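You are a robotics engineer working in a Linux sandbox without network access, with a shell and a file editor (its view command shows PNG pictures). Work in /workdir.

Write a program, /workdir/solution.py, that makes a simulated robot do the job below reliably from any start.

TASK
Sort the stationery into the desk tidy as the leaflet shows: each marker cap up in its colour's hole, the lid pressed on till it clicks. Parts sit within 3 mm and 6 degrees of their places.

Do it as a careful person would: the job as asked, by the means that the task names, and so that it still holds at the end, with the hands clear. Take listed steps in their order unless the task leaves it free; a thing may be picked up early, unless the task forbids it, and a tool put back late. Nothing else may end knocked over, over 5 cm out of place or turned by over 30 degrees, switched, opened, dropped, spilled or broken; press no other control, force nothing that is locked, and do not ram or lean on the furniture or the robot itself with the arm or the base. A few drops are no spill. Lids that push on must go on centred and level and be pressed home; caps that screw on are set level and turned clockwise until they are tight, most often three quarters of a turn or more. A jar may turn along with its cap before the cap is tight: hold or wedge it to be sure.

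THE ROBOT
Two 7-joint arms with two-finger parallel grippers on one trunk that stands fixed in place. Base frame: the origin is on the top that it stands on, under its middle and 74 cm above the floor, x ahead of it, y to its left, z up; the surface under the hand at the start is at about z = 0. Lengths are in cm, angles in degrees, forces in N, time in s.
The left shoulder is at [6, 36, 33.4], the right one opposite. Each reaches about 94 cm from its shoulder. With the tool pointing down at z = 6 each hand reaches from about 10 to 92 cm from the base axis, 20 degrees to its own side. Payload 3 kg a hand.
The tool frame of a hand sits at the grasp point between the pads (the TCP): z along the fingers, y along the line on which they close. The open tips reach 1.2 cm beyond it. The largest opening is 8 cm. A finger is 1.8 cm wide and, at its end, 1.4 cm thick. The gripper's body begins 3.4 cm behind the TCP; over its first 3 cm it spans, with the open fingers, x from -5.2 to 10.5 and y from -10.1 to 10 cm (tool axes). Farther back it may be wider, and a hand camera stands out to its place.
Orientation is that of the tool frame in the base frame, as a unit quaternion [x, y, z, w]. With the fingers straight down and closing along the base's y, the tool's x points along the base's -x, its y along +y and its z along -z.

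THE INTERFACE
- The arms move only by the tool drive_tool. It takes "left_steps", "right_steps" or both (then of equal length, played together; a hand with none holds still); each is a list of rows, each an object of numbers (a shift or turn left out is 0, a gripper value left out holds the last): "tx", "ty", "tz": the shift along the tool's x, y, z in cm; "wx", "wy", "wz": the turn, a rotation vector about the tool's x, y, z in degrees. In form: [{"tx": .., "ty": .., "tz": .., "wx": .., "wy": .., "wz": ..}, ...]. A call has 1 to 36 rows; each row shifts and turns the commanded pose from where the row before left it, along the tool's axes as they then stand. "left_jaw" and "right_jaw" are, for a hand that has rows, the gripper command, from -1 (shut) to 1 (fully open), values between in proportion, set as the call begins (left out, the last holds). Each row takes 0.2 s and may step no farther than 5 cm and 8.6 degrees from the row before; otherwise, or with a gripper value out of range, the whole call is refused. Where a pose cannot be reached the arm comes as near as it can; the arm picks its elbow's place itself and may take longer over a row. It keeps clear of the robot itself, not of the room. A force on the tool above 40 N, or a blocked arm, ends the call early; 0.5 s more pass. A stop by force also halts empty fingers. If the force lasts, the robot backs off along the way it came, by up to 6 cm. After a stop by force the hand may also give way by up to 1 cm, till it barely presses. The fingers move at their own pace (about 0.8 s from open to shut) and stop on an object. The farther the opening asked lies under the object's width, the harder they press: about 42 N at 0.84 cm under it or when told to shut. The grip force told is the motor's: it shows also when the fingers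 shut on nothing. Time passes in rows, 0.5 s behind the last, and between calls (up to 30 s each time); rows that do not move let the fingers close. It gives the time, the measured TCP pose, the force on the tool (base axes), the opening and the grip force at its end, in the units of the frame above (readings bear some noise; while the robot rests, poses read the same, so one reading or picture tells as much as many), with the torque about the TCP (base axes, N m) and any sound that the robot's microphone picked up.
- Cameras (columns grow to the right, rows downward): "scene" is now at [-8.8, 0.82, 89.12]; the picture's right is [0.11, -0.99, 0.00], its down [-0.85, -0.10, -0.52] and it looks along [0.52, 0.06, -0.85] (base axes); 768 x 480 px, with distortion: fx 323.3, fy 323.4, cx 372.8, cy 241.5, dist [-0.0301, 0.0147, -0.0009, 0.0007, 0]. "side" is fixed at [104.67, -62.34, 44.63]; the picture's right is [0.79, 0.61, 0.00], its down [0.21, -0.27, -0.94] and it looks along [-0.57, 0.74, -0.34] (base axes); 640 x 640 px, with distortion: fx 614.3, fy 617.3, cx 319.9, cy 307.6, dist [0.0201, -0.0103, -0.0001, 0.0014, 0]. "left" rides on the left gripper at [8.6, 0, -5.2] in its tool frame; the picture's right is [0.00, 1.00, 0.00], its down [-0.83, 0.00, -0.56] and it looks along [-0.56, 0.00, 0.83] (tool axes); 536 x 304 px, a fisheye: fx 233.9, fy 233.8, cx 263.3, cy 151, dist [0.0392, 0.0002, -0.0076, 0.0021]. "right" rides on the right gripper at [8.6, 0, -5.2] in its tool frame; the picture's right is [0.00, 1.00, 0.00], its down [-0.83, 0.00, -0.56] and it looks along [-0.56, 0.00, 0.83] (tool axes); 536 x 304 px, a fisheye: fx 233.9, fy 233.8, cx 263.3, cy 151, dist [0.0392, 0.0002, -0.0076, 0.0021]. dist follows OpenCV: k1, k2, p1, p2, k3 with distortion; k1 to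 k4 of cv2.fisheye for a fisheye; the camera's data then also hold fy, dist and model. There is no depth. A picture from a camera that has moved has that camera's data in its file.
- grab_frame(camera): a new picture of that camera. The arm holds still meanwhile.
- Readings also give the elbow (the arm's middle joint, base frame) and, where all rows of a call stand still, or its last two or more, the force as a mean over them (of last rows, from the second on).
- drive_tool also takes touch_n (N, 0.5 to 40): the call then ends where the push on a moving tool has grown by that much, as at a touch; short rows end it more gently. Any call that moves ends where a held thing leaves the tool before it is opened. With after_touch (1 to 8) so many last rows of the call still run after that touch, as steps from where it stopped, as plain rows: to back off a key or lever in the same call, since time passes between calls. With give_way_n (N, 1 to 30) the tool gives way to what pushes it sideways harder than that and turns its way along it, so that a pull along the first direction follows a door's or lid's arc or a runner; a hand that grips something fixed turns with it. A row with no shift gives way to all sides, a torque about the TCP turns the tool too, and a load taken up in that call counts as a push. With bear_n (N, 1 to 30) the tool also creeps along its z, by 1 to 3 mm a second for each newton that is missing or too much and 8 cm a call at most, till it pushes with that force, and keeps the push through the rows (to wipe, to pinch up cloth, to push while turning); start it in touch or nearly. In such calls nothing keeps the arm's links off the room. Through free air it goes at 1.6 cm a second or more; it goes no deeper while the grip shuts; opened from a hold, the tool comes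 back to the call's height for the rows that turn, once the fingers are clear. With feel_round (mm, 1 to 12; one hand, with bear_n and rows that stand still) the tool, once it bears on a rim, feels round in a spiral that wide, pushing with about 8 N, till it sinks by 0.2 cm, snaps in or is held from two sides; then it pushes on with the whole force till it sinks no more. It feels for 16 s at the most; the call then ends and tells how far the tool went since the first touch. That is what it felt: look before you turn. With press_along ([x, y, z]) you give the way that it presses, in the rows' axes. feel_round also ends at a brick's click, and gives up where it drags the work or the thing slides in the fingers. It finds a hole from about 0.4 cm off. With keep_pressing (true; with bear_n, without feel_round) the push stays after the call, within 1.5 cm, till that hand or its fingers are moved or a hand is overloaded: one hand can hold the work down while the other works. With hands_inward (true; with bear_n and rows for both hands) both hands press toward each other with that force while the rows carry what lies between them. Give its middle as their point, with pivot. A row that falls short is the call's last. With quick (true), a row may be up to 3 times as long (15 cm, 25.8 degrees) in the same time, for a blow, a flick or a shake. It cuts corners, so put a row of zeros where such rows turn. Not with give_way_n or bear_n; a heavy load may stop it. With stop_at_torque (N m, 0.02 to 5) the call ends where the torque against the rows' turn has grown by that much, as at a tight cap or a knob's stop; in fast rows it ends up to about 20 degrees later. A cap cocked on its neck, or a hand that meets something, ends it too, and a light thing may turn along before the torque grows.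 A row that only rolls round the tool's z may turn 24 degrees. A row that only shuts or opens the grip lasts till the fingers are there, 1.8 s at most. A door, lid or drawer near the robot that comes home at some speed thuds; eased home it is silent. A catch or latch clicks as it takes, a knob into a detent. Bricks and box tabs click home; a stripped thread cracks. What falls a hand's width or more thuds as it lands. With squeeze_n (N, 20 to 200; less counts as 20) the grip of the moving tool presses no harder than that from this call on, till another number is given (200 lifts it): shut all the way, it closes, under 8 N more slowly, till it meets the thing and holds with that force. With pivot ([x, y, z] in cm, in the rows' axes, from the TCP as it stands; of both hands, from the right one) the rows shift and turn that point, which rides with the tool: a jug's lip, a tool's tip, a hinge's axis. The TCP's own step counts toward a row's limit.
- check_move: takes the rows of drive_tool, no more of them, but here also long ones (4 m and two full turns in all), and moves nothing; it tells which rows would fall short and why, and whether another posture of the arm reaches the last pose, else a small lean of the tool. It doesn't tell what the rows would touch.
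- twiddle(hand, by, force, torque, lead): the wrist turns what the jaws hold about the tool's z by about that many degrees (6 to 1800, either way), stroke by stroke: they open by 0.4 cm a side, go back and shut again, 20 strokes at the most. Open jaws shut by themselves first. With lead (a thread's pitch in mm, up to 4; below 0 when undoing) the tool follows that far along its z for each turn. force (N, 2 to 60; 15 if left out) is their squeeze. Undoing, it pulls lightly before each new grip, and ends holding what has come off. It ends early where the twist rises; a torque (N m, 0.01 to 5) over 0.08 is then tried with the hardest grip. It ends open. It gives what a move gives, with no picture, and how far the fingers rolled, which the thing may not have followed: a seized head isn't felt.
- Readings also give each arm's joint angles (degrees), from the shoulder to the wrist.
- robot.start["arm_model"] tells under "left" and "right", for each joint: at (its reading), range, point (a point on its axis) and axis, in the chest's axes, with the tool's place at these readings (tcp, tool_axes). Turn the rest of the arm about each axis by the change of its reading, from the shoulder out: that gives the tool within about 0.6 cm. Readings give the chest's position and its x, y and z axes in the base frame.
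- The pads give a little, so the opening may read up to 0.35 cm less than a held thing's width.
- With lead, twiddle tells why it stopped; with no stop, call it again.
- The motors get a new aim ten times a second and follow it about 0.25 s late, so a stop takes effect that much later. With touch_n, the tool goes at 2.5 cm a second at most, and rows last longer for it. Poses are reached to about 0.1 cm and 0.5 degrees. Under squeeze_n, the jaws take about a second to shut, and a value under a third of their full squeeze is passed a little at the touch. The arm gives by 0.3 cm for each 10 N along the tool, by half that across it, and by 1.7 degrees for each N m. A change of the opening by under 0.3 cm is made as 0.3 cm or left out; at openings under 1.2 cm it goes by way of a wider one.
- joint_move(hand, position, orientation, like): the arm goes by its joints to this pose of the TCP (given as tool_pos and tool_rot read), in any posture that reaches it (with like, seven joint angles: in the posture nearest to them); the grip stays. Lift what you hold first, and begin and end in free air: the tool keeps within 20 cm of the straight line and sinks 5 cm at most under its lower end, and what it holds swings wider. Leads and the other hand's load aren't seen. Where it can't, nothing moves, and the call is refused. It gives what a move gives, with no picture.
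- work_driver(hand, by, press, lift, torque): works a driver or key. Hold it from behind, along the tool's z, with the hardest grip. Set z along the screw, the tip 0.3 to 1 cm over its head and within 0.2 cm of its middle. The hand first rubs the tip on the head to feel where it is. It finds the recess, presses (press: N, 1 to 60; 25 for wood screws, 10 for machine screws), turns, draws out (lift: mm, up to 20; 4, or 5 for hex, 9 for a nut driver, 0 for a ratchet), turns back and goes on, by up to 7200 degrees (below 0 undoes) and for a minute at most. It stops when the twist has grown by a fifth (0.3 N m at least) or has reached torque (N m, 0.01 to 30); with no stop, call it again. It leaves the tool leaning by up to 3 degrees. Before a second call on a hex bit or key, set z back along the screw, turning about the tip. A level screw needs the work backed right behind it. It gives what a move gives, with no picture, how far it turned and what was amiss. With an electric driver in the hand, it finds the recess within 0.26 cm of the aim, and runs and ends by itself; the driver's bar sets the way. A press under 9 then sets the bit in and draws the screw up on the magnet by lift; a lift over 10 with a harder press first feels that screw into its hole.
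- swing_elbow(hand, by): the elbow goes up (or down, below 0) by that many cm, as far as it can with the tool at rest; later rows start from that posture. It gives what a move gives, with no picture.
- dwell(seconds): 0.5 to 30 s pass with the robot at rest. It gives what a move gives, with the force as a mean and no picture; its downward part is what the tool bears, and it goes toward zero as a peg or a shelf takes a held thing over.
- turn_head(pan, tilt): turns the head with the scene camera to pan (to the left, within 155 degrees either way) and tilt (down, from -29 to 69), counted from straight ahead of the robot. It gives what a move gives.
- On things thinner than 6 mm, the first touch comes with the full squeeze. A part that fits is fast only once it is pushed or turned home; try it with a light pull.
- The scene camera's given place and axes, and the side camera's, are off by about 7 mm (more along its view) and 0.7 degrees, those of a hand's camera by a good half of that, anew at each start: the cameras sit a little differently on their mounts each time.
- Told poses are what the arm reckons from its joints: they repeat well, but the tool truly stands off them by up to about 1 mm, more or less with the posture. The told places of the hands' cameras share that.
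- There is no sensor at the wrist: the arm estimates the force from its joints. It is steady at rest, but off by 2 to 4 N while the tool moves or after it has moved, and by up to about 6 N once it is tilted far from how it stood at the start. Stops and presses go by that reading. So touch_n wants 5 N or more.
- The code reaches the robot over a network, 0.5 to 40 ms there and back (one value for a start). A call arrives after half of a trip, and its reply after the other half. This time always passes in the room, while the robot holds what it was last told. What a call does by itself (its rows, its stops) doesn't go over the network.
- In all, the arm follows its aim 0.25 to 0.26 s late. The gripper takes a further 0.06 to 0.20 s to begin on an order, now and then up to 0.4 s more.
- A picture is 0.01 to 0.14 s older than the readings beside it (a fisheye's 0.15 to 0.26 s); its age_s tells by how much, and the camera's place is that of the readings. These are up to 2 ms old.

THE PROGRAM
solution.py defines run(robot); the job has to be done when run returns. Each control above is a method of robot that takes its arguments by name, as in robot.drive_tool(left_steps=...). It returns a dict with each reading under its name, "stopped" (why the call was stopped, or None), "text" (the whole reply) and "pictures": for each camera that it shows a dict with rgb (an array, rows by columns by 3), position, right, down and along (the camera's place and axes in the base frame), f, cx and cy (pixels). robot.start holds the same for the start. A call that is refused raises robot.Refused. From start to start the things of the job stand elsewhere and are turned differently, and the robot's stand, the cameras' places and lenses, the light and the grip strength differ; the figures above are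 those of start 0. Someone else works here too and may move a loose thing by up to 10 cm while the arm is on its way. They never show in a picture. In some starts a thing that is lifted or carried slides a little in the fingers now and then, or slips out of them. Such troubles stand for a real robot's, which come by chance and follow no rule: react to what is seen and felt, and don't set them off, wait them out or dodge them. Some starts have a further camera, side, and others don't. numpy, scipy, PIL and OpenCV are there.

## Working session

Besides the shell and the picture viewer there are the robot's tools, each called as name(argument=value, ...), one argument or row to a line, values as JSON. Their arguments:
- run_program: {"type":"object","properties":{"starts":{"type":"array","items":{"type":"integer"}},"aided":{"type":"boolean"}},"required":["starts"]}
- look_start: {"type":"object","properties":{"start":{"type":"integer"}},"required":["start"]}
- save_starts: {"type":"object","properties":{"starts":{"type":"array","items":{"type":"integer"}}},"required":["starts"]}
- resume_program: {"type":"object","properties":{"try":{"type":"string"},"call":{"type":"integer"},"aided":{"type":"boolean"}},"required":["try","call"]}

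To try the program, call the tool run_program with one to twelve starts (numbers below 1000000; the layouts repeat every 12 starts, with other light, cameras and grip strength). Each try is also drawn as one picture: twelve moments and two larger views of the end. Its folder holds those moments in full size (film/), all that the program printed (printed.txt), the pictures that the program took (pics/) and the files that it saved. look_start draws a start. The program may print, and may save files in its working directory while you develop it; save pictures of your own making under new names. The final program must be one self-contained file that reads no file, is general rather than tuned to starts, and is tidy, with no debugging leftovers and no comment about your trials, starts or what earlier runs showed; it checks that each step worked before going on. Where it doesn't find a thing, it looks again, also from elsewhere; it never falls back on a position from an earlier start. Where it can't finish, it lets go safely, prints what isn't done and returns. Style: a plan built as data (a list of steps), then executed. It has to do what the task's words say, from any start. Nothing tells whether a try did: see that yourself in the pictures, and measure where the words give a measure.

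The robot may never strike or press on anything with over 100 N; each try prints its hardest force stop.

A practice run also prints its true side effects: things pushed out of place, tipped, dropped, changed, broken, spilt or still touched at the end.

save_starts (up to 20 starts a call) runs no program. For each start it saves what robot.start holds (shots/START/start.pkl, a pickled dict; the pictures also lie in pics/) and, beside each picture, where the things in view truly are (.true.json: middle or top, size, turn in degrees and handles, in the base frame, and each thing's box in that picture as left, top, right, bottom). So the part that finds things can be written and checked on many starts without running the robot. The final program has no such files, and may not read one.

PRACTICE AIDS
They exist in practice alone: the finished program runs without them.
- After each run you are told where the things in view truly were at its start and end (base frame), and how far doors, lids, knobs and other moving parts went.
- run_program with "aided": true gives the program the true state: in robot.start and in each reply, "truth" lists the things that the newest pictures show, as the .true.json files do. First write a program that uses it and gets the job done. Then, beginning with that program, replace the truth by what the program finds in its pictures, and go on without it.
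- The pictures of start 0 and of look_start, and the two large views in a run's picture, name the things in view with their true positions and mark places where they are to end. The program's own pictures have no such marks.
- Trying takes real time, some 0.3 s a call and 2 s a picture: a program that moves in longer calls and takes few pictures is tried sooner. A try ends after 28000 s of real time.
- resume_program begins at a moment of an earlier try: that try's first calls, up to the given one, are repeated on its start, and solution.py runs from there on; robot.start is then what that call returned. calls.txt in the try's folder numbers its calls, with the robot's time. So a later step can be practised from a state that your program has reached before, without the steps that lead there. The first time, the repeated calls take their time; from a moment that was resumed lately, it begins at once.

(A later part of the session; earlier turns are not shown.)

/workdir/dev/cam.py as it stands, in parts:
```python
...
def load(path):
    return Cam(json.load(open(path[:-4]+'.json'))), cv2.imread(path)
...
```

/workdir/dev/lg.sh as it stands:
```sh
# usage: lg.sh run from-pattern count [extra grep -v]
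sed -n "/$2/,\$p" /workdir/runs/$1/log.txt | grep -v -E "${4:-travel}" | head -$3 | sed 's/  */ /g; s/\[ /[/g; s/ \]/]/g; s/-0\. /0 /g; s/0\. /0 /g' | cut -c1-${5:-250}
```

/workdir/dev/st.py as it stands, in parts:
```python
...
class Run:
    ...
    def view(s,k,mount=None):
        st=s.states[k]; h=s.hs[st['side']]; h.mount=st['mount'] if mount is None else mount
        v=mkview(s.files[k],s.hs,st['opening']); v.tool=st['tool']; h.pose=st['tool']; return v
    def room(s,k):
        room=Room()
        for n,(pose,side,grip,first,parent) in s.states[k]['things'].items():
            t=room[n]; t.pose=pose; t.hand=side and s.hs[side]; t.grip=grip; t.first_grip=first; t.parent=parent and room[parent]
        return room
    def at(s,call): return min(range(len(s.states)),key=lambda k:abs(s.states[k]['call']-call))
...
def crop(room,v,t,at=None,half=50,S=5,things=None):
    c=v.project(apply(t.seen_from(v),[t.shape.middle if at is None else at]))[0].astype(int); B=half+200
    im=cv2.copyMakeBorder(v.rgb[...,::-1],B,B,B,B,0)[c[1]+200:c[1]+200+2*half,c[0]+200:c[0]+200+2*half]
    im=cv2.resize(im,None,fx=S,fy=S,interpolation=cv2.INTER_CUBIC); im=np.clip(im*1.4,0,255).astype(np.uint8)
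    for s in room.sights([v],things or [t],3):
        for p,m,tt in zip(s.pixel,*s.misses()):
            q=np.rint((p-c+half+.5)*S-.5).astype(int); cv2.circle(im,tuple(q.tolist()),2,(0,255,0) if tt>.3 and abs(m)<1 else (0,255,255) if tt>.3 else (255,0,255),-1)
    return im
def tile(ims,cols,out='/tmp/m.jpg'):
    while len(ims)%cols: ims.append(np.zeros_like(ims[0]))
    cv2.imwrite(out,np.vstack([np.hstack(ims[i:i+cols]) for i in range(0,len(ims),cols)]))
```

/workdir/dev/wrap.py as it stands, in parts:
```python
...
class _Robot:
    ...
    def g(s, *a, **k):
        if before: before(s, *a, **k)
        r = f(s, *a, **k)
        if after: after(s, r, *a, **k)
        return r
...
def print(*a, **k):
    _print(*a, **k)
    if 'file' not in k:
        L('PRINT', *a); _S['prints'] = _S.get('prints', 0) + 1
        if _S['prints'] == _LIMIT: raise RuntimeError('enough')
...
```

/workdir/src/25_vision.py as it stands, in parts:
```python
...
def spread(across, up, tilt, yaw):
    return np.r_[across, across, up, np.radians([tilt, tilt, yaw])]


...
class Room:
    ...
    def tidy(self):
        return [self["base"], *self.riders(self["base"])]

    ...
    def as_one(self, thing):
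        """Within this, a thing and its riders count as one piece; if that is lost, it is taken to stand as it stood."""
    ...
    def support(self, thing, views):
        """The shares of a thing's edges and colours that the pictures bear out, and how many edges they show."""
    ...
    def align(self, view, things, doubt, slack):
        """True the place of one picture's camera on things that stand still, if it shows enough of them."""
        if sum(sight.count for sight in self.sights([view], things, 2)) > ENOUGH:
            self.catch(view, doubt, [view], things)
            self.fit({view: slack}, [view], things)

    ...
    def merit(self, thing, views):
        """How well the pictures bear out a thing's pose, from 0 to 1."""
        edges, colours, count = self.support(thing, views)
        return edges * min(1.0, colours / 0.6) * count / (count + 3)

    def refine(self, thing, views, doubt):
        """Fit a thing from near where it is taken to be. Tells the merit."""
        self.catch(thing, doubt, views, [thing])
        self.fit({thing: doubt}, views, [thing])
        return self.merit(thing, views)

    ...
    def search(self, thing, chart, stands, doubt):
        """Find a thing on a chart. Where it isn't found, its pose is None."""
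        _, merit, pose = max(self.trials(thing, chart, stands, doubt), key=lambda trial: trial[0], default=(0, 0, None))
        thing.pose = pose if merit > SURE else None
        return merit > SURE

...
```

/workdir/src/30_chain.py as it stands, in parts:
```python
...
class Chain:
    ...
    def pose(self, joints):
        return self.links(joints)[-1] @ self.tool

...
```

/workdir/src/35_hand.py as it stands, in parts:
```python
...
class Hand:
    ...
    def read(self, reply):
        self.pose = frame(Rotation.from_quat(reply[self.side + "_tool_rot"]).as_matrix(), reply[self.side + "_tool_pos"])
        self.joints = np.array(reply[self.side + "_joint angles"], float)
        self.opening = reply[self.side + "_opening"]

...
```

```bash
cd /workdir && bash dev/lg.sh 018_start145 "== second div" 30 "travel|jaws" 220; echo; bash dev/lg.sh 018_start155 "== pink" 30 "travel|jaws" 220; grep -h "seated.*clip" runs/018*/log.txt | sed 's/  */ /g' | cut -c1-200
```

```text
 488 840.5 ===== second divider
 500 860.4 choose second divider right 1 [11. 17. 1. 149. -1. 13. 13.]
 505 871.7 search second divider True [48.04 -26.87 1.41] y89.8 l0.0 [(1.36, 0.81), (1.29, 0.79), (0.85, 0.38), (0.79, 0.35)] TRUE d[0.04 -0.07 -0.04] dy-0.2 tilt0
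 505 871.7 approach [48.04 -26.87 1.41] y89.8 l0.0 [0 0 0 0 0 0.] TRUE d[0.04 -0.07 -0.04] dy-0.2 tilt0
 514 892.6 line_up grip [-0.13 -0.12 -0.05 0.66 0.02 -0.29] [0.96 0.91 16.] TRUE d[-0.13 0.16 0.1] dy0.1 tilt0 | parent [1. 0.86 89.] TRUE d[0.05 0.15 -0.04] dy-0.3 tilt0 drift [-0.18 -0.04 0.06 -0.12 0.05 0.33]
 520 899.2 line_up grip [-0.12 -0.12 -0.05 0.63 0.04 -0.27] [0.95 0.87 16.] TRUE d[-0.17 0.11 0.09] dy0.0 tilt1 | parent [0.92 0.92 82.] TRUE d[0.05 0.15 -0.04] dy-0.3 tilt0 drift [-0.23 -0.03 0.07 -0.2 0.09 0.43]
 527 911.0 stop touch [] [46.44, 20.59, 5.81] [1.0, 0.6, 0.9] 0.18 
 527 911.0 lower True entry 1 height 0.00 [0.01 0.02 0.04]
 545 942.5 seated second divider False 3 [0.5 1.79] [-0.08 0.46 0.11 -0.64 1.6 -0.45] [0.81 0.86 129.] TRUE d[0.48 -0.07 0.03] dy-0.3 tilt0
 545 942.5 PRINT second divider: not in its place
 557 962.8 choose second divider left 0 [17. 16. 3. 147. -7. 17. 26.]
 562 974.6 search second divider True [46.97 20.49 2.38] y-90.1 l1.7 [(1.5, 0.84), (0.76, 0.26), (0.79, 0.3)] TRUE d[0.6 -0.06 0.03] dy-0.1 tilt0
 562 974.6 approach [46.97 20.49 2.38] y-90.1 l1.7 [0 0 0 0 0 0.] TRUE d[0.6 -0.06 0.03] dy-0.1 tilt0
 572 989.4 line_up grip [0.17 -0.02 -0.02 1.5 0.04 0.06] [0.75 0.63 25.] TRUE d[0.38 -0.09 0.03] dy0.3 tilt1 | parent [1. 0.83 63.] TRUE d[-0.09 -0.06 -0.03] dy0.2 tilt0 drift [0.03 0.01 0.07 -0.02 -0.11 -0.12]
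 578 996.0 line_up grip [0.18 -0.01 0.07 1.35 0.01 0.06] [0.93 0.67 25.] TRUE d[0.37 -0.08 -0.01] dy0.3 tilt2 | parent [1. 0.91 56.] TRUE d[-0.09 -0.06 -0.03] dy0.2 tilt0 drift [0.04 0.04 0.07 -0.08 -0.04 -0.14]
 584 1003.8 stop touch [] [46.58, 20.4, 10.04] [-0.7, 1.7, 0.2] 0.18 
 584 1003.8 lower False entry 1 height 0.00 [-0.04 -0.05 4.13]
 589 1008.2 line_up grip [0.63 -0.01 -0.11 0.42 1.63 0.22] [0.89 0.73 24.] TRUE d[-0.06 -0.08 0.18] dy0.0 tilt2 | parent [0.99 0.79 64.] TRUE d[-0.09 -0.06 -0.03] dy0.2 tilt0 drift [0.06 -0.02 0.06 -0.06 -0.06 -0.11]
 592 1011.4 line_up grip [0.62 0 -0.04 0.39 0.88 0.26] [0.93 0.77 25.] TRUE d[-0.04 -0.05 0.1] dy-0.1 tilt1 | parent [0.99 0.88 56.] TRUE d[-0.09 -0.06 -0.03] dy0.2 tilt0 drift [0.06 0.02 0.08 -0.15 -0.03 -0.11]
 602 1027.8 stop touch [] [47.18, 20.47, 5.84] [1.0, 1.2, 0.7] 0.18 
 602 1027.8 lower True entry 5 height 0.00 [0.03 0.03 0.03]
 617 1047.0 seated second divider True 3 [0.04 0.55] [-0.01 0.02 0 0.01 0 0.27] [0.75 0.79 156.] TRUE d[-0.08 -0.12 -0.08] dy0.2 tilt0
 617 1047.0 ===== first memo block
 617 1047.0 choose first memo block left 1 [14. 37. 3. 114. -3. 28. 10.]
 622 1060.4 search first memo block True [63.51 18.73 0.9] y81.0 l0.0 [(1.57, 0.91), (1.53, 0.92), (0.78, 0.43), (0.67, 0.35)] TRUE d[0.01 -0.07 -0.05] dy0.0 tilt0
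 622 1060.4 approach [63.51 18.73 0.9] y81.0 l0.0 [0 0 0 0 0 0.] TRUE d[0.01 -0.07 -0.05] dy0.0 tilt0
 636 1080.6 line_up grip [0.01 -0.01 -0.03 0.28 -0.11 0.05] [0.98 0.98 58.] TRUE d[0.01 -0.01 0.06] dy-0.0 tilt0 | parent [0.99 0.91 48.] TRUE d[-0.1 -0.19 -0.02] dy-0.0 tilt0 drift [0.01 0.12 0.09 -0.03 -0.26 0.17]
 642 1087.1 line_up grip [0 0.01 -0.04 0.21 -0.08 -0.04] [1. 0.98 59.] TRUE d[0.01 -0.06 -0.] dy0.0 tilt0 | parent [0.98 0.97 44.] TRUE d[-0.1 -0.19 -0.02] dy-0.0 tilt0 drift [0 0.15 0.09 -0.02 -0.27 0.18]
 646 1093.5 lower True entry 1 height 3.30 [0.08 0.01 3.34]
 661 1112.7 seated first memo block True 3 [0.09 0.59] [0.09 0.04 0 0 0 0.58] [0.95 0.99 192.] TRUE d[-0.02 -0.09 -0.06] dy0.6 tilt0

 627 1076.8 ===== pink clip
 627 1076.8 choose pink clip left 3 [41. 61. 5. 69. -5. 50 26.]
 632 1088.3 search pink clip True [59.87 -16.25 0.89] y159.2 l0.0 [(1.39, 0.83), (1.34, 0.84), (0.86, 0.48), (0.61, 0.32)] TRUE d[-0.13 -0.05 -0.01] dy-0.8 tilt5
 632 1088.3 approach [59.87 -16.25 0.89] y159.2 l0.0 [0 0 0 0 0 0.] TRUE d[-0.13 -0.05 -0.01] dy-0.8 tilt5
 639 1098.5 stop touch [] [59.84, -16.28, 2.14] [0.4, 0.2, 1.8] 7.99 
 647 1111.9 line_up grip [0.08 0.04 0.1 1.32 0.08 -0.07] [0.6 0.96 42.] TRUE d[-0.05 0.08 -0.1] dy-0.4 tilt3 | parent [1. 0.66 51.] TRUE d[0.02 -0.14 -0.01] dy-0.7 tilt0 drift [0.07 0.04 0.02 -0.15 -0.28 0.15]
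 649 1113.8 line_up grip [0.06 0.03 0.1 1.17 -0.01 -0.14] [0.67 0.96 42.] TRUE d[0 0.09 -0.09] dy-0.5 tilt5 | parent [1. 0.93 28.] TRUE d[0.02 -0.14 -0.01] dy-0.7 tilt0 drift [0.05 0.02 0 -0.18 -0.21 0.19]
 651 1117.4 lower True entry 1 height 4.40 [-0.03 0.01 4.37]
 669 1150.3 seated pink clip False 3 [0.29 1.59] [-0.1 -0.27 0 0.01 0 -1.58] [0.79 0.99 157.] TRUE d[0.06 0.08 -0.01] dy-1.2 tilt5
 669 1150.3 PRINT pink clip: not in its place
 669 1150.3 choose pink clip left 5 [27. 20 7. 148. -12. 13. -47.]
 677 1172.4 approach [42.06 10.08 2.29] y87.8 l0.3 [0 0 0 0 0 0.] TRUE d[0.06 0.08 -0.01] dy-1.2 tilt5
 683 1181.7 stop touch [] [41.12, 10.07, 4.22] [-0.3, 1.7, 3.5] 0.01 
 703 1220.7 joint_move right [47.09 19.86 11.36 122.52 -40.98 40.66 -70.08]
 705 1223.0 seated pink clip True 3 [0.16 0.94] [-0.06 -0.15 0 0.01 0 -0.93] [0.82 0.99 157.] TRUE d[0 0.04 -0.] dy-1.4 tilt5
 705 1223.0 ===== green clip
 705 1223.0 choose green clip left 1 [-2. 32. 0 126. -1. 22. -68.]
 713 1244.0 search green clip True [59.63 39.75 0.9] y24.1 l0.0 [(1.33, 0.82), (1.27, 0.82), (0.64, 0.29), (0.54, 0.22)] TRUE d[0.13 -0.15 -0.] dy-0.9 tilt5
 713 1244.0 approach [59.63 39.75 0.9] y24.1 l0.0 [0 0 0 0 0 0.] TRUE d[0.13 -0.15 -0.] dy-0.9 tilt5
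 727 1265.2 line_up grip [0.15 0 -0.01 0.71 0.06 -0.06] [0.8 0.97 44.] TRUE d[-0.13 0.02 0.01] dy-0.4 tilt5 | parent [1. 0.81 85.] TRUE d[0 0 0.] dy-0.4 tilt0 drift [-0.07 -0.04 -0.01 -0.09 0.12 -0.05]
 733 1271.8 line_up grip [0.04 -0.04 0.05 0.75 0.1 -0.09] [0.84 0.97 44.] TRUE d[-0.05 -0.08 -0.03] dy-0.4 tilt5 | parent [0.92 0.83 69.] TRUE d[0 0 0.] dy-0.4 tilt0 drift [-0.03 -0.06 -0.01 0.07 0.14 0.03]
 739 1280.2 lower True entry 1 height 4.00 [0.01 0.03 4.08]
 754 1299.0 seated green clip True 3 [0.11 0.2] [0.11 -0.04 0 -0.01 0 -0.2] [0.82 0.99 147.] TRUE d[0.06 -0.09 0.] dy-0.7 tilt5
 754 1299.0 ===== lid
 754 1299.0 choose lid left 0 [-15. 16. -4. 158. 10 6. -30.]
 759 1309.8 search lid True [41. 49.95 0.9] y-0.1 l0.0 [(1.53, 0.97), (1.48, 0.97), (1.32, 0.9), (0.66, 0.29)] TRUE d[0 -0.05 0.] dy-0.1 tilt0
 759 1309.8 approach [41. 49.95 0.9] y-0.1 l0.0 [0 0 0 0 0 0.] TRUE d[0 -0.05 0.] dy-0.1 tilt0
 769 1326.9 line_up grip [0 0.01 -0.04 -1.37 0.12 0.13] [0.99 0.91 40.] TRUE d[-0.03 -0.1 0.01] dy0.2 tilt0 | parent [0.99 0.93 43.] TRUE d[0.06 -0.1 0.] dy-0.5 tilt0 drift [0.01 -0.01 -0.01 -0.11 0.03 -0.04]
 775 1334.2 line_up grip [0.02 0.01 -0.05 -1.35 0.09 0.16] [0.99 0.94 40.] TRUE d[-0.04 -0.05 0.05] dy-0.7 tilt1 | parent [0 0 0.] TRUE d[0.06 -0.1 0.] dy-0.5 tilt0 drift [0.01 -0.01 -0.01 -0.11 0.03 -0.04]
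 781 1343.0 stop touch [] [41.87, 16.96, 8.37] [0.7, 0.1, 2.6] 1.34 
 676 1168.2 seated pink clip True 3 [0.07 0.49] [ 0.01 -0.07 -0. -0.02 0. -0.49] [ 0.85 0.99 157. ] TRUE d[-0.05 0.12 0.02] dy-1.4 tilt5
 725 1244.2 seated green clip True 3 [0.19 0.19] [ 0. -0.19 -0. 0.01 -0.01 -0.19] [ 0.82 0.99 157. ] TRUE d[-0.1 -0.02 0. ] dy0.0 tilt5
 747 1252.0 seated pink clip True 3 [0.2 2.29] [-0.2 -0.04 -0. 0. 0. 2.27] [ 0.84 0.99 157. ] TRUE d[-0.03 0.12 0.01] dy0.7 tilt5
 796 1328.0 seated green clip True 3 [0.05 0.77] [ 0. 0.05 -0. 0. 0. 0.77] [ 0.84 0.99 157. ] TRUE d[-0.02 -0.1 0.01] dy-0.3 tilt5
 788 1303.7 seated pink clip True 2 [0.11 2.1 ] [-0.05 -0.1 -0. 0.01 -0.01 -2.09] [ 0.83 0.98 108. ] TRUE d[ 0.07 -0.07 -0.05] dy-1.2 tilt5
 834 1368.9 seated green clip True 3 [0.13 0.83] [-0.04 -0.12 -0. 0.01 0.01 0.83] [ 0.78 0.99 157. ] TRUE d[ 0.07 -0.11 0.02] dy-0.3 tilt5
 726 1213.8 seated pink clip True 3 [0.01 0.98] [ 0. -0.01 -0. 0.01 0. -0.97] [ 0.84 0.99 157. ] TRUE d[ 0.11 -0.02 -0.01] dy-1.5 tilt5
 773 1286.1 seated green clip True 3 [0.11 0.74] [ 0.09 -0.06 -0. 0. -0. 0.74] [ 0.89 0.99 157. ] TRUE d[0.03 0.02 0.02] dy0.3 tilt5
 669 1150.3 seated pink clip False 3 [0.29 1.59] [-0.1 -0.27 -0. 0.01 0. -1.58] [ 0.79 0.99 157. ] TRUE d[ 0.06 0.08 -0.01] dy-1.2 tilt5
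 705 1223.0 seated pink clip True 3 [0.16 0.94] [-0.06 -0.15 -0. 0.01 0. -0.93] [ 0.82 0.99 157. ] TRUE d[ 0. 0.04 -0. ] dy-1.4 tilt5
 754 1299.0 seated green clip True 3 [0.11 0.2 ] [ 0.11 -0.04 -0. -0.01 -0. -0.2 ] [ 0.82 0.99 147. ] TRUE d[ 0.06 -0.09 0. ] dy-0.7 tilt5
```

```bash
cd /workdir && cat > dev/t23.py <<'E'
import sys,glob,pickle
for pat in sys.argv[2:]:
  for f in sorted(glob.glob('/workdir/runs/%s*/states.pkl'%pat)):
    last=None; out=[]
    for st in pickle.load(open(f,'rb')):
        c=[t for t in st['truth'] if t['name']==sys.argv[1]]
        if c:
            now=(*c[0]['centre'][:2],c[0]['yaw'])
            if last and now!=last: out.append('%s@%d(%+.1f %+.1f %+.0f)'%((st['step'] or '')[:7],st['call'],*[a-b for a,b in zip(now,last)]))
            last=now
    print(f.split('/')[-2],' '.join(out))
E
python3 dev/t23.py "bamboo base" 017 018; bash dev/lg.sh 018_start144 "choose pot" 12 "travel|jaws" 240;  bash dev/lg.sh 018_start144 "== case" 12 "travel|jaws" 240; bash dev/lg.sh 018_start146 "choose pot" 14 "travel|jaws" 240
```

```text
017_start137 
017_start138 
017_start139 case@331(-0.1 +0.0 +0) case@361(-0.2 +0.1 +0) case@431(+0.2 -0.1 +0) second @582(+0.0 +0.0 +1) second @602(+0.1 +0.0 +0)
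017_start140 pot@109(+0.2 +0.0 +0) case@345(+0.0 +0.1 +0) lid@681(+0.1 +0.0 +0)
017_start141 case@344(+0.1 -0.2 +0)
017_start147 
018_start144 pot@112(-0.1 -0.1 -1) blue ma@252(+0.0 +0.0 +1) case@416(+0.0 -0.4 -1)
018_start145 pot@103(+0.0 +0.1 +0) case@421(+0.1 -0.3 +0) second @537(-0.1 +0.0 +0)
018_start146 case@420(+0.1 -0.1 +0) first d@512(-0.3 +0.0 +1)
018_start148 pot@104(+0.0 +0.1 +0) case@458(-0.1 +0.1 +0) lid@811(+0.1 +0.0 +0)
018_start154 
018_start155 pot@104(+0.0 +0.1 +0) case@421(+0.3 +0.0 +0)
 63 90.9 choose pot left 6 [42. 37. 28. 109. -26. 40 -189.]
 72 147.1 search pot True [32.03 -22.54 0.91] y-4.0 l0.1 [(1.41, 0.77), (1.35, 0.76), (0.68, 0.25), (0.91, 0.5)] TRUE d[-0.06 0.07 0.01] dy1.0 tilt0
 72 147.1 approach [32.03 -22.54 0.91] y-4.0 l0.1 [0 0 0 0 0 0.] TRUE d[-0.06 0.07 0.01] dy1.0 tilt0
 85 171.6 line_up grip [0.03 -0.07 -0.09 0.67 -0.04 0.13] [0.75 0.88 101.] TRUE d[-0.09 -0.07 0.11] dy0.2 tilt0 | parent [0.93 0.93 66.] TRUE d[-0.1 0.01 -0.03] dy0.1 tilt0 drift [-0.1 -0.05 -0.01 -0.02 0.04 0.07]
 91 177.9 line_up grip [0.07 -0.05 -0.13 0.13 0.27 0.09] [0.81 0.85 121.] TRUE d[-0.09 -0.02 0.11] dy0.2 tilt1 | parent [0.97 0.92 57.] TRUE d[-0.1 0.01 -0.03] dy0.1 tilt0 drift [-0.09 -0.05 -0.01 0.02 0.05 0.1]
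 100 192.5 stop touch [] [44.89, -0.19, 9.92] [1.4, 1.5, -0.2] 0.31 
 100 192.5 lower True entry 5 height 0.00 [-0.08 -0.02 0.2]
 110 211.5 joint_move right [32.06 -7.76 13.69 129.2 2.16 58.34 44.53]
 120 223.9 seated pot True 3 [0.03 0.46] [0 -0.02 0 0 0 0.23] [0.78 0.84 426.] TRUE d[-0.06 0.07 -0.03] dy-0.2 tilt0
 120 223.9 ===== grid
 120 223.9 choose grid right 0 [18. 23. 7. 138. -9. 19. -137.]
 125 230.4 search grid True [49.47 -13.58 0.91] y170.2 l0.0 [(1.49, 0.87), (1.44, 0.87), (0.52, 0.1), (0.51, 0.1)] TRUE d[-0.03 0.11 -0.01] dy0.2 tilt0
 368 660.7 ===== case
 379 681.5 choose case left 0 [-2. 12. -4. 163. 10 5. -14.]
 384 689.4 search case True [40.89 36.77 0.92] y2.0 l0.1 [(1.7, 0.96), (1.65, 0.96), (1.28, 0.74), (1.18, 0.66)] TRUE d[-0.11 -0.03 0.02] dy0.0 tilt0
 384 689.4 approach [40.89 36.77 0.92] y2.0 l0.1 [0 0 0 0 0 0.] TRUE d[-0.11 -0.03 0.02] dy0.0 tilt0
 398 710.6 line_up grip [0 -0.04 0 0.41 0.03 -0.17] [0.84 0.9 38.] TRUE d[-0.06 0.09 0.12] dy0.5 tilt1 | parent [0.98 0.94 105.] TRUE d[-0.12 0.06 -0.02] dy-0.6 tilt0 drift [-0.09 -0.05 0.02 -0.06 0.08 -0.03]
 404 717.6 line_up grip [0.18 -0.04 -0.12 -0.14 0.03 -0.15] [0.97 0.97 29.] TRUE d[-0.12 0.3 0.12] dy0.3 tilt1 | parent [0.94 0.9 17.] TRUE d[-0.12 0.06 -0.02] dy-0.6 tilt0 drift [-0.09 -0.05 0.02 -0.06 0.08 -0.03]
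 409 726.0 stop touch [] [45.92, 16.54, 5.45] [0.7, 1.0, 1.8] 0.31 
 409 726.0 lower True entry 5 height 0.00 [0.11 -0.07 0.17]
 424 748.5 seated case True 3 [0.07 0.04] [0.02 0.03 0 0 0 0.02] [0.88 0.89 243.] TRUE d[-0.19 -0.05 -0.03] dy0.4 tilt0
 424 748.5 ===== first divider
 439 774.2 choose first divider right 1 [12. 13. 1. 158. -2. 9. 15.]
 444 784.9 search first divider True [43.04 -26.65 1.41] y90.1 l0.0 [(1.57, 0.89), (1.43, 0.88), (0.8, 0.35), (0.79, 0.35)] TRUE d[0.04 0.05 -0.04] dy0.1 tilt0
 63 89.8 choose pot right 4 [25. 17. 9. 139. -7. 24. -58.]
 68 126.2 search pot True [42.53 -8.06 0.9] y8.0 l0.1 [(1.39, 0.77), (1.34, 0.77), (0.9, 0.45), (0.76, 0.37)] TRUE d[0.02 0.15 -0.] dy0.0 tilt0
 68 126.2 approach [42.53 -8.06 0.9] y8.0 l0.1 [0 0 0 0 0 0.] TRUE d[0.02 0.15 -0.] dy0.0 tilt0
 78 141.0 line_up grip [0.07 0.03 -0.23 -0.24 0.07 -0.06] [0.77 0.94 120.] TRUE d[0.01 0.12 0.14] dy-0.0 tilt0 | parent [0.83 0.92 108.] TRUE d[0.01 -0.02 -0.06] dy-0.0 tilt0 drift [0.06 0.15 0.05 0.14 -0.03 -0.08]
 82 145.0 line_up grip [0.07 0.02 -0.22 -0.29 0.21 -0.03] [0.82 0.94 120.] TRUE d[0 0.09 0.11] dy-0.1 tilt0 | parent [0.88 0.93 104.] TRUE d[0.01 -0.02 -0.06] dy-0.0 tilt0 drift [0.04 0.16 0.08 0.17 -0.04 0.]
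 89 153.5 stop touch [] [50.71, 5.64, 10.98] [0.3, -2.2, -0.4] 0.26 
 89 153.5 lower False entry 5 height 0.00 [0.45 0.39 1.32]
 94 157.6 line_up grip [0.52 0 0.68 0.08 -3.41 0.07] [0.7 0.9 107.] TRUE d[0.02 0.02 0.49] dy-0.1 tilt4 | parent [0.88 0.92 102.] TRUE d[0.01 -0.02 -0.06] dy-0.0 tilt0 drift [0.07 0.19 0.05 0.17 -0.04 -0.06]
 100 163.9 line_up grip [0.51 0 0.95 -0.46 -1.3 0.1] [0.69 0.83 112.] TRUE d[0.03 0 0.23] dy-0.2 tilt0 | parent [0.9 0.93 102.] TRUE d[0.01 -0.02 -0.06] dy-0.0 tilt0 drift [0.05 0.16 0.09 0.22 -0.02 -0.08]
 109 178.4 stop touch [] [50.27, 5.6, 11.01] [-1.2, -1.3, -3.1] 0.26 
 109 178.4 lower True entry 5 height 0.00 [0.04 0.04 0.19]
 124 198.0 seated pot True 3 [0.04 0.02] [0.01 -0.01 0 0.01 0 -0.] [0.72 0.86 451.] TRUE d[0 0.14 -0.08] dy-0.0 tilt0
 124 198.0 ===== grid
 124 198.0 choose grid right 0 [21. 30 8. 125. -9. 26. -135.]
```

```bash
cd /workdir && cat dev/t21.py; python3 dev/t21.py 018
```

```text
exec(open('/workdir/dev/st.py').read())
REFIT=os.environ.get('REFIT'); HELD=np.r_[0.08, 0.02, 0.05, np.radians([0.7, 0.15, 0.15])]
import collections
NM={'bamboo base':'base','mesh pot':'pot','marker grid':'grid','frosted case':'case','frosted lid':'lid','big pink clip':'pink clip','big green clip':'green clip','memo block':'block','divider':'divider'}
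def tr(T,name,m):
    c=[t for t in T if NM.get(t['name'],t['name'].replace(' flipchart','')) in (name,name.split()[-1])]
    return min(c,key=lambda t:np.linalg.norm(m-t['centre'])) if c else None
PAR={'pot':'base','grid':'pot','case':'base'}
res=collections.defaultdict(list)
for pat in sys.argv[1:]:
  for d in sorted(glob.glob('/workdir/runs/%s*/states.pkl'%pat)):
    S=pickle.load(open(d,'rb')); seen=set()
    for k,st in enumerate(S):
        if 'drift' not in st or st['step'] in seen: continue
        if k+1<len(S) and 'drift' in S[k+1] and S[k+1]['call']-st['call']<=7: continue
        n=st['step']; seen.add(n); p=PAR.get(n,'grid' if 'marker' in n else 'case'); sh=SHAPES[n]
        pm=apply(st['things'][p][0],SHAPES[p].middle); tp=tr(st['truth'],p,pm); row=[]
        if REFIT:
            if not any(w in n for w in REFIT.split(',')): continue
            r=Run(d.split('/')[-2]); v=r.view(k); room=r.room(k); t=room[n]; t.grip=t.first_grip; room.refine(t,[v],HELD); st['fitted']=t.grip
        for g in (st['things'][n][3],st['fitted']):
            m=apply(inverse(st['drift'])@st['tool']@g,sh.middle-([0,0,.3] if 'clip' in n else 0)); t=tr(st['truth'],n,m)
            if t is None or tp is None: break
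            e=(m-pm)-(np.array(t['centre'])-tp['centre']); e=st['tool'][:3,:3].T@e
            row+=list(e[[2,1]] if 'marker' in n else e[:2])
        if len(row)==4: res[n if 'clip' in n else n.split()[-1]].append(row)
for n,r in res.items():
    r=np.array(r); print('%-10s n%2d first mean %s sd %s max %s | fitted mean %s sd %s max %s'%(n,len(r),r[:,:2].mean(0),r[:,:2].std(0),np.abs(r[:,:2]).max(0),r[:,2:].mean(0),r[:,2:].std(0),np.abs(r[:,2:]).max(0)))
pot        n 5 first mean [-0.01  0.02] sd [0.05 0.07] max [0.07 0.13] | fitted mean [0.04 0.02] sd [0.04 0.04] max [0.11 0.07]
grid       n 5 first mean [0.05 0.04] sd [0.09 0.03] max [0.18 0.09] | fitted mean [0.03 0.02] sd [0.03 0.04] max [0.09 0.08]
marker     n20 first mean [-0.03  0.04] sd [0.08 0.09] max [0.24 0.22] | fitted mean [-0.1   0.04] sd [0.08 0.08] max [0.23 0.17]
case       n 5 first mean [0.07 0.  ] sd [0.11 0.12] max [0.23 0.16] | fitted mean [ 0.1  -0.01] sd [0.14 0.14] max [0.29 0.23]
divider    n10 first mean [0.05 0.08] sd [0.1 0.1] max [0.2  0.28] | fitted mean [0.09 0.07] sd [0.26 0.09] max [0.85 0.28]
block      n10 first mean [-0.04  0.02] sd [0.12 0.05] max [0.31 0.1 ] | fitted mean [-0.03  0.02] sd [0.08 0.04] max [0.13 0.09]
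pink clip  n 5 first mean [ 0.07 -0.03] sd [0.09 0.1 ] max [0.14 0.14] | fitted mean [ 0.1  -0.01] sd [0.09 0.06] max [0.2  0.08]
green clip n 5 first mean [-0.12  0.04] sd [0.12 0.07] max [0.3  0.13] | fitted mean [-0.01  0.03] sd [0.07 0.07] max [0.16 0.12]
lid        n 5 first mean [0.01 0.01] sd [0.05 0.16] max [0.09 0.26] | fitted mean [0.01 0.01] sd [0.06 0.13] max [0.11 0.21]
```

```bash
cd /workdir && grep -H "line_up grip" runs/018*/log.txt | awk '{ if (1) print }' | sed 's/  */ /g; s/\[ /[/g; s/runs.018_start//; s/.log.txt//' | python3 -c "
import sys,re
for l in sys.stdin:
    m=re.search(r'grip \[([^\]]*)\]',l); g=[float(x) for x in m.group(1).split()]
    if abs(g[0])>0.2 or abs(g[2])>0.25 or abs(g[4])>1: print(l[:150].rstrip())
"; for s in 144 145 146 148 155; do grep "=====" runs/018_start$s/log.txt | awk '{printf "%s:%s ", $1, $4}'; echo; done
```

```text
144: 698 1210.6 line_up grip [0.25 0.03 0.03 0.51 -0.15 0.22] [0.88 0.97 44. ] TRUE d[-0.17 0.02 0.3 ] dy-0.9 tilt9 | parent [0.98 0.77 84. ] TRUE d[-
144: 704 1217.0 line_up grip [0.24 0.01 0.05 0.33 -0.05 0.1 ] [0.9 0.97 44. ] TRUE d[-0.18 -0.04 0.25] dy-0.7 tilt9 | parent [0.93 0.74 69. ] TRUE d[-
145: 589 1008.2 line_up grip [0.63 -0.01 -0.11 0.42 1.63 0.22] [0.89 0.73 24. ] TRUE d[-0.06 -0.08 0.18] dy0.0 tilt2 | parent [0.99 0.79 64. ] TRUE d[
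145: 592 1011.4 line_up grip [0.62 -0. -0.04 0.39 0.88 0.26] [0.93 0.77 25. ] TRUE d[-0.04 -0.05 0.1 ] dy-0.1 tilt1 | parent [0.99 0.88 56. ] TRUE d[-
146: 94 157.6 line_up grip [0.52 0. 0.68 0.08 -3.41 0.07] [0.7 0.9 107. ] TRUE d[0.02 0.02 0.49] dy-0.1 tilt4 | parent [0.88 0.92 102. ] TRUE d[0.01 -
146: 100 163.9 line_up grip [0.51 -0. 0.95 -0.46 -1.3 0.1 ] [0.69 0.83 112. ] TRUE d[0.03 -0. 0.23] dy-0.2 tilt0 | parent [0.9 0.93 102. ] TRUE d[0.01
146: 462 786.5 line_up grip [0.24 -0.02 -0.04 0.35 -0.04 0.11] [0.86 0.92 25. ] TRUE d[0.11 0.02 0.52] dy0.2 tilt1 | parent [0.84 0.98 90. ] TRUE d[-0
146: 468 792.8 line_up grip [0.25 -0.02 0.01 0.23 0.02 0.22] [0.84 0.87 25. ] TRUE d[0.16 0.01 0.42] dy-0.1 tilt1 | parent [0.91 0.98 82. ] TRUE d[-0.
146: 475 800.4 line_up grip [0.34 -0.04 -0.09 0.33 -0.42 0.23] [0.92 0.92 27. ] TRUE d[0.19 0.11 0.58] dy-0.1 tilt2 | parent [0.85 0.98 89. ] TRUE d[-
146: 481 807.0 line_up grip [0.68 -0. -0.13 0.05 2.46 0.46] [1. 0.88 25. ] TRUE d[0.72 0.02 0.6 ] dy-0.5 tilt1 | parent [0.92 0.98 82. ] TRUE d[-0.02
146: 492 821.0 line_up grip [0.37 -0.04 -0.19 0.51 -11.45 0.22] [1. 0.82 27. ] TRUE d[0.37 0.12 0.61] dy0.2 tilt18 | parent [0.77 0.98 90. ] TRUE d[0.
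146: 497 826.4 line_up grip [0.42 -0.03 -0.28 0.8 -11.77 0.3 ] [1. 0.85 30. ] TRUE d[0.22 0.08 0.72] dy-0.1 tilt4 | parent [0.86 0.98 81. ] TRUE d[0.0
146: 677 1123.9 line_up grip [0.01 -0. 0.59 0.32 -0.34 0.14] [0.91 0.98 61. ] TRUE d[0.06 0.06 0.06] dy-0.6 tilt0 | parent [0.76 0.8 73. ] TRUE d[0.06
146: 683 1130.4 line_up grip [-0.03 0.03 0.53 0.35 -0.99 0.02] [0.93 0.98 61. ] TRUE d[0.09 0.04 0.08] dy0.0 tilt1 | parent [0.65 0.98 46. ] TRUE d[0.
148: 238 400.1 line_up grip [0.22 -0.08 -0.04 0.42 -0.15 0.06] [0.94 0.21 22. ] TRUE d[0.08 0.14 0.14] dy-0.2 tilt0 | parent [0.84 0.8 8. ] TRUE d[0.0
155: 234 396.2 line_up grip [0.24 0.01 0.05 -0.23 -0.05 -0.01] [0.95 0.49 33. ] TRUE d[-0.03 -0.12 0.24] dy-0.1 tilt30 | parent [0.92 0.83 193. ] TRUE
0:pot 120:grid 158:green 211:blue 260:red 308:black 368:case 424:first 482:second 544:first 581:second 626:pink 676:green 725:lid 
0:pot 111:grid 154:green 211:blue 265:red 308:black 365:case 429:first 488:second 617:first 661:second 701:pink 747:green 796:lid 
0:pot 124:grid 166:green 218:blue 271:red 310:black 364:case 428:first 520:second 580:first 626:second 704:pink 788:green 834:lid 
0:pot 112:grid 157:green 212:blue 263:red 312:black 372:case 466:first 526:second 591:first 637:second 679:pink 726:green 773:lid 
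0:pot 112:grid 159:green 211:blue 263:red 312:black 369:case 429:first 493:second 550:first 591:second 627:pink 705:green 754:lid 
```

```bash
cd /workdir && cat > dev/t24.py <<'E'
exec(open('/workdir/dev/st.py').read())
r=Run('018_start145'); k=r.at(545); print([s['call'] for s in r.states[k-3:k+2]])
ks=[k-2,k-1,k]; views=[r.view(i) for i in ks]; room=r.room(k); t=room['second divider']; base=room['base']; seat=t.pose
with room.as_one(base): room.refine(base,views,spread(0.2,0.005,0.05,0.7))
CLOSE=spread(0.1, 0.08, 0.15, 0.15)
for v in views: room.align(v,room.tidy(),CLOSE,CLOSE)
print(room.merit(t,views),room.support(t,views))
ims=[crop(room,v,t,half=70,S=3) for v in views]
print(room.refine(t,views,spread(0.05,0.005,0.05,0.3)),t.pose[:3,3]-seat[:3,3]); t.pose=seat
print(room.refine(t,views,spread(0.2,0.2,1.5,2)),t.pose[:3,3]-seat[:3,3])
ims+=[crop(room,v,t,half=70,S=3) for v in views]
tile(ims,3)
E
python3 dev/t24.py
```

```text
[520, 537, 541, 545, 549]
0.41513239975501115 (np.float64(0.436761291892861), np.float64(0.5812544146957606), 156)
0.5899656471437354 [-0.01 -0.18  0.  ]
0.7900207474204689 [ 0.3  -0.25  0.14]
```

View /tmp/m.jpg

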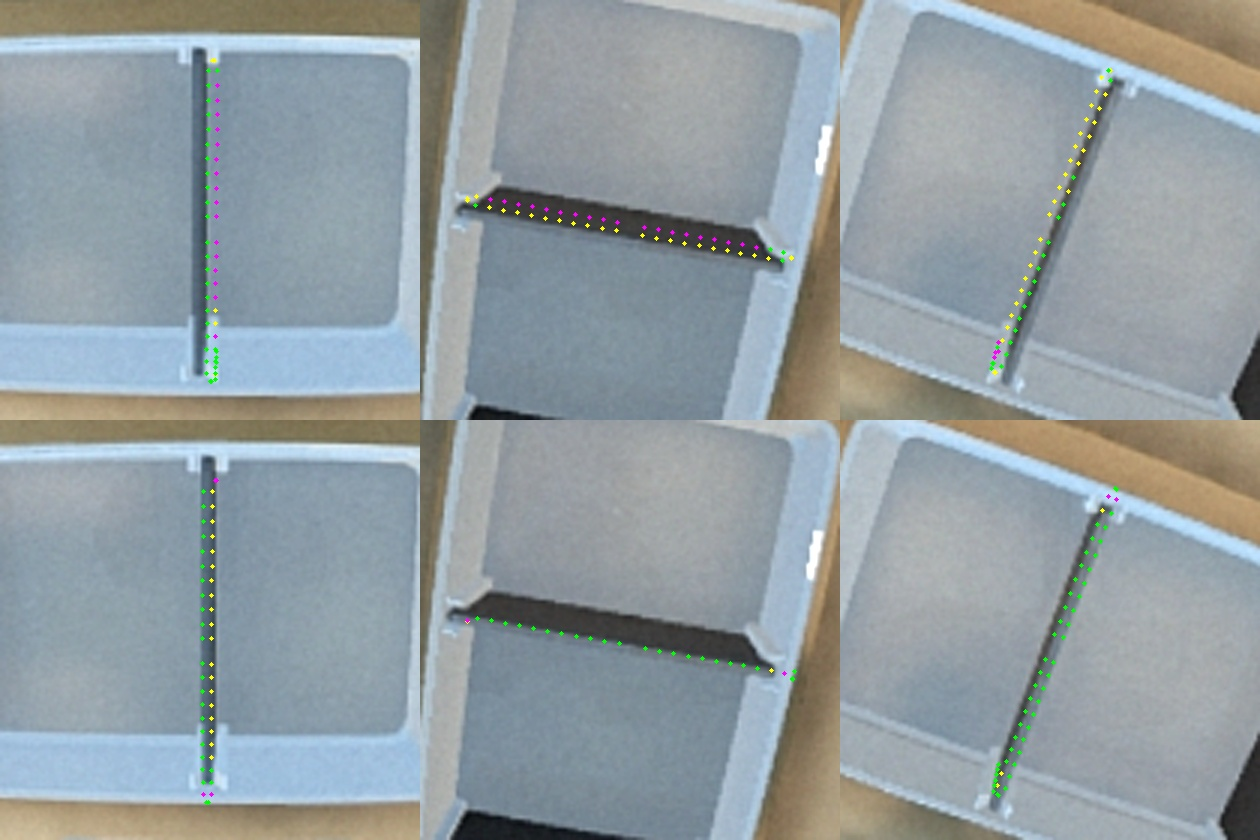

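```bash
cd /workdir && bash dev/lg.sh 018_start146 "== second memo" 22 "xxx" 190; bash dev/lg.sh 018_start146 "== pink" 18 "xxx" 190; grep -h "left the tool" runs/0*/log.txt | grep -v PRINT | sed 's/  */ /g; s/stopped in row//; s/the held thing left the tool; the commanded pose is now the measured one//' | cut -c1-150
```

```text
 626 1040.5 ===== second memo block
 626 1040.5 choose second memo block left 1 [1. 39. 0 111. 0 30 -42.]
 630 1051.3 travel left [67.31 34.12 9.95] via 13 [5 30 -4 113 3 37 -44] dev 3 elbow 10.9
 631 1051.3 search second memo block True [67.39 34.09 0.9] y45.5 l0.0 [(1.6, 0.91), (1.55, 0.91), (0.59, 0.22), (0.5, 0.15)] TRUE d[0.09 -0.01 -0.05] dy-0.5 tilt0
 631 1051.3 approach [67.39 34.09 0.9] y45.5 l0.0 [0 0 0 0 0 0.] TRUE d[0.09 -0.01 -0.05] dy-0.5 tilt0
 639 1064.1 jaws 0 5.04 [67.33 34.05 2.98]
 643 1070.7 stop stopped in row 10 (left hand): the held thing left the tool; the commanded pose is now the measured one ['heard: thud'] [56.2, 25.24, 15.6] [2.4, -0.8, 0.4] 3.46 [15.6, 10.3
 643 1070.7 PRINT second memo block: stopped in row 10 (left hand): the held thing left the tool; the commanded pose is now the measured one
 645 1074.1 jaws 6 5.97 [56.18 25.24 15.58]
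 649 1079.6 travel left [57.21 25.31 17.38] via 22 [15 20 -4 114 6 68 7] dev 7 elbow 16.1
 653 1085.1 travel left [56.44 24.23 17.38] via 17 [17 13 2 125 -24 55 -45] dev 1 elbow 12.7
 657 1091.0 travel left [55.25 24.81 17.38] via 17 [8 4 2 145 -45 16 -108] dev 0 elbow 13.3
 658 1091.0 search second memo block True [58.64 26.56 0.98] y67.1 l1.5 [(1.49, 0.87), (1.47, 0.87), (1.43, 0.87), (0.8, 0.45), (0.81, 0.46), (0.79, 0.45)] TRUE d[0.04 -0.06 0.03] dy0.1 tilt
 658 1091.0 choose second memo block left 0 [1. 31. 8. 128. -11. 22. -185.]
 662 1099.5 travel left [58.63 26.51 9.95] via 17 [-3 21 12 130 -9 30 -187] dev 1 elbow 9.1
 663 1099.5 search second memo block True [58.55 26.53 0.9] y67.1 l0.0 [(1.57, 0.92), (1.52, 0.92), (0.8, 0.43), (0.73, 0.4)] TRUE d[-0.05 -0.07 -0.05] dy0.1 tilt0
 663 1099.5 approach [58.55 26.53 0.9] y67.1 l0.0 [0 0 0 0 0 0.] TRUE d[-0.05 -0.07 -0.05] dy0.1 tilt0
 671 1112.1 jaws 0 5.04 [58.56 26.51 2.98]
 676 1123.9 travel left [46.27 21.69 15.03] via 15 [15 0 5 151 0 30 20] dev 1 elbow 10.6
 677 1123.9 line_up grip [0.01 0 0.59 0.32 -0.34 0.14] [0.91 0.98 61.] TRUE d[0.06 0.06 0.06] dy-0.6 tilt0 | parent [0.76 0.8 73.] TRUE d[0.06 -0.09 -0.03] dy-0.2 tilt0 drift [0.07 0.16 -0.0
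 683 1130.4 line_up grip [-0.03 0.03 0.53 0.35 -0.99 0.02] [0.93 0.98 61.] TRUE d[0.09 0.04 0.08] dy0.0 tilt1 | parent [0.65 0.98 46.] TRUE d[0.06 -0.09 -0.03] dy-0.2 tilt0 drift [0.1 0.15 0
 689 1140.4 lower True entry 1 height 1.00 [0.03 0 0.99]
 704 1158.9 ===== pink clip
 704 1158.9 choose pink clip left 3 [35. 62. 5. 68. -6. 50 20.]
 708 1171.4 travel left [64.89 -11.23 9.09] via 17 [35 54 6 71 -6 55 21] dev 0 elbow 10.1
 709 1171.4 search pink clip True [64.98 -11.2 0.89] y159.1 l0.0 [(1.36, 0.81), (1.31, 0.81), (0.78, 0.39), (0.54, 0.23)] TRUE d[-0.02 0.1 -0.01] dy-0.9 tilt5
 709 1171.4 approach [64.98 -11.2 0.89] y159.1 l0.0 [0 0 0 0 0 0.] TRUE d[-0.02 0.1 -0.01] dy-0.9 tilt5
 716 1181.5 stop touch [] [64.97, -11.23, 2.14] [1.7, -0.2, 2.5] 8.0 
 718 1185.1 jaws 0 7.03 [64.97 -11.24 2.27]
 722 1191.3 stop stopped in row 7 (left hand): the held thing left the tool; the commanded pose is now the measured one ['heard: thud'] [58.94, 0.19, 20.23] [0.4, 0.2, -0.4] 4.67 [22.3, 24.2
 722 1191.3 PRINT pink clip: stopped in row 7 (left hand): the held thing left the tool; the commanded pose is now the measured one
 724 1194.9 jaws 8 8.0 [58.94 0.15 20.22]
 728 1202.8 travel left [57. 51. 32.] via 32 [-6 -2 -10 123 -1 59 -15] dev 5 elbow 12.6
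 731 1209.6 travel right [59.94 0.11 17.37] via 32 [13 41 23 83 -3 77 34] dev 14 elbow 11.8
 735 1215.5 travel right [59.14 1.13 17.37] via 17 [18 40 28 86 -31 78 -26] dev 22 elbow 8.7
 740 1223.5 joint_move right [32.19 22.8 5.4 115.31 -37.05 35.29 -93.67]
 741 1225.5 travel right [58. 0.52 17.37] via 17 [35 23 2 116 -35 35 -95] dev 3 elbow 5.6
 742 1225.5 search pink clip True [58.21 -2.05 0.8] y108.6 l1.1 [(1.38, 0.84), (1.38, 0.86), (1.33, 0.84), (0.93, 0.52), (0.91, 0.51), (0.83, 0.46)] TRUE d[0.1 0.05 -0.1] dy0.6 tilt5
 742 1225.5 choose pink clip left 3 [29. 44. 7. 103. -9. 33. -32.]
 745 1235.5 travel right [57. -45. 32.] via 32 [8 -4 -17 126 -2 59 -9] dev 14 elbow 34.5
 113 206.8 stop  5 (right hand):  [] [54.53, -8.8, 11.19] [0.1, 0.8, -2.4] 0.0 [-0.7, 24.7, 29.2, 125.5, -21.6, 34.3, -125.6]
 605 975.3 stop  3 (left hand):  [] [64.4, 28.37, 4.11] [-1.2, -1.3, -0.9] 1.81 [-1.9, 34.9, 8.8, 117.1, -10.7, 28.7, 28.8]
 355 617.9 stop  4 (right hand):  [] [48.28, -22.54, 18.23] [0.3, -0.2, -2.3] 0.0 [-7.9, -3.4, 25.8, 147.6, 2.5, 35.4, 17.2]
 643 1070.7 stop  10 (left hand):  ['heard: thud'] [56.2, 25.24, 15.6] [2.4, -0.8, 0.4] 3.46 [15.6, 10.3, -3.5, 134.7, 1.9, 35.1, -7.7]
 722 1191.3 stop  7 (left hand):  ['heard: thud'] [58.94, 0.19, 20.23] [0.4, 0.2, -0.4] 4.67 [22.3, 24.2, 12.8, 105.8, -5.6, 50.7, -17.1]
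```

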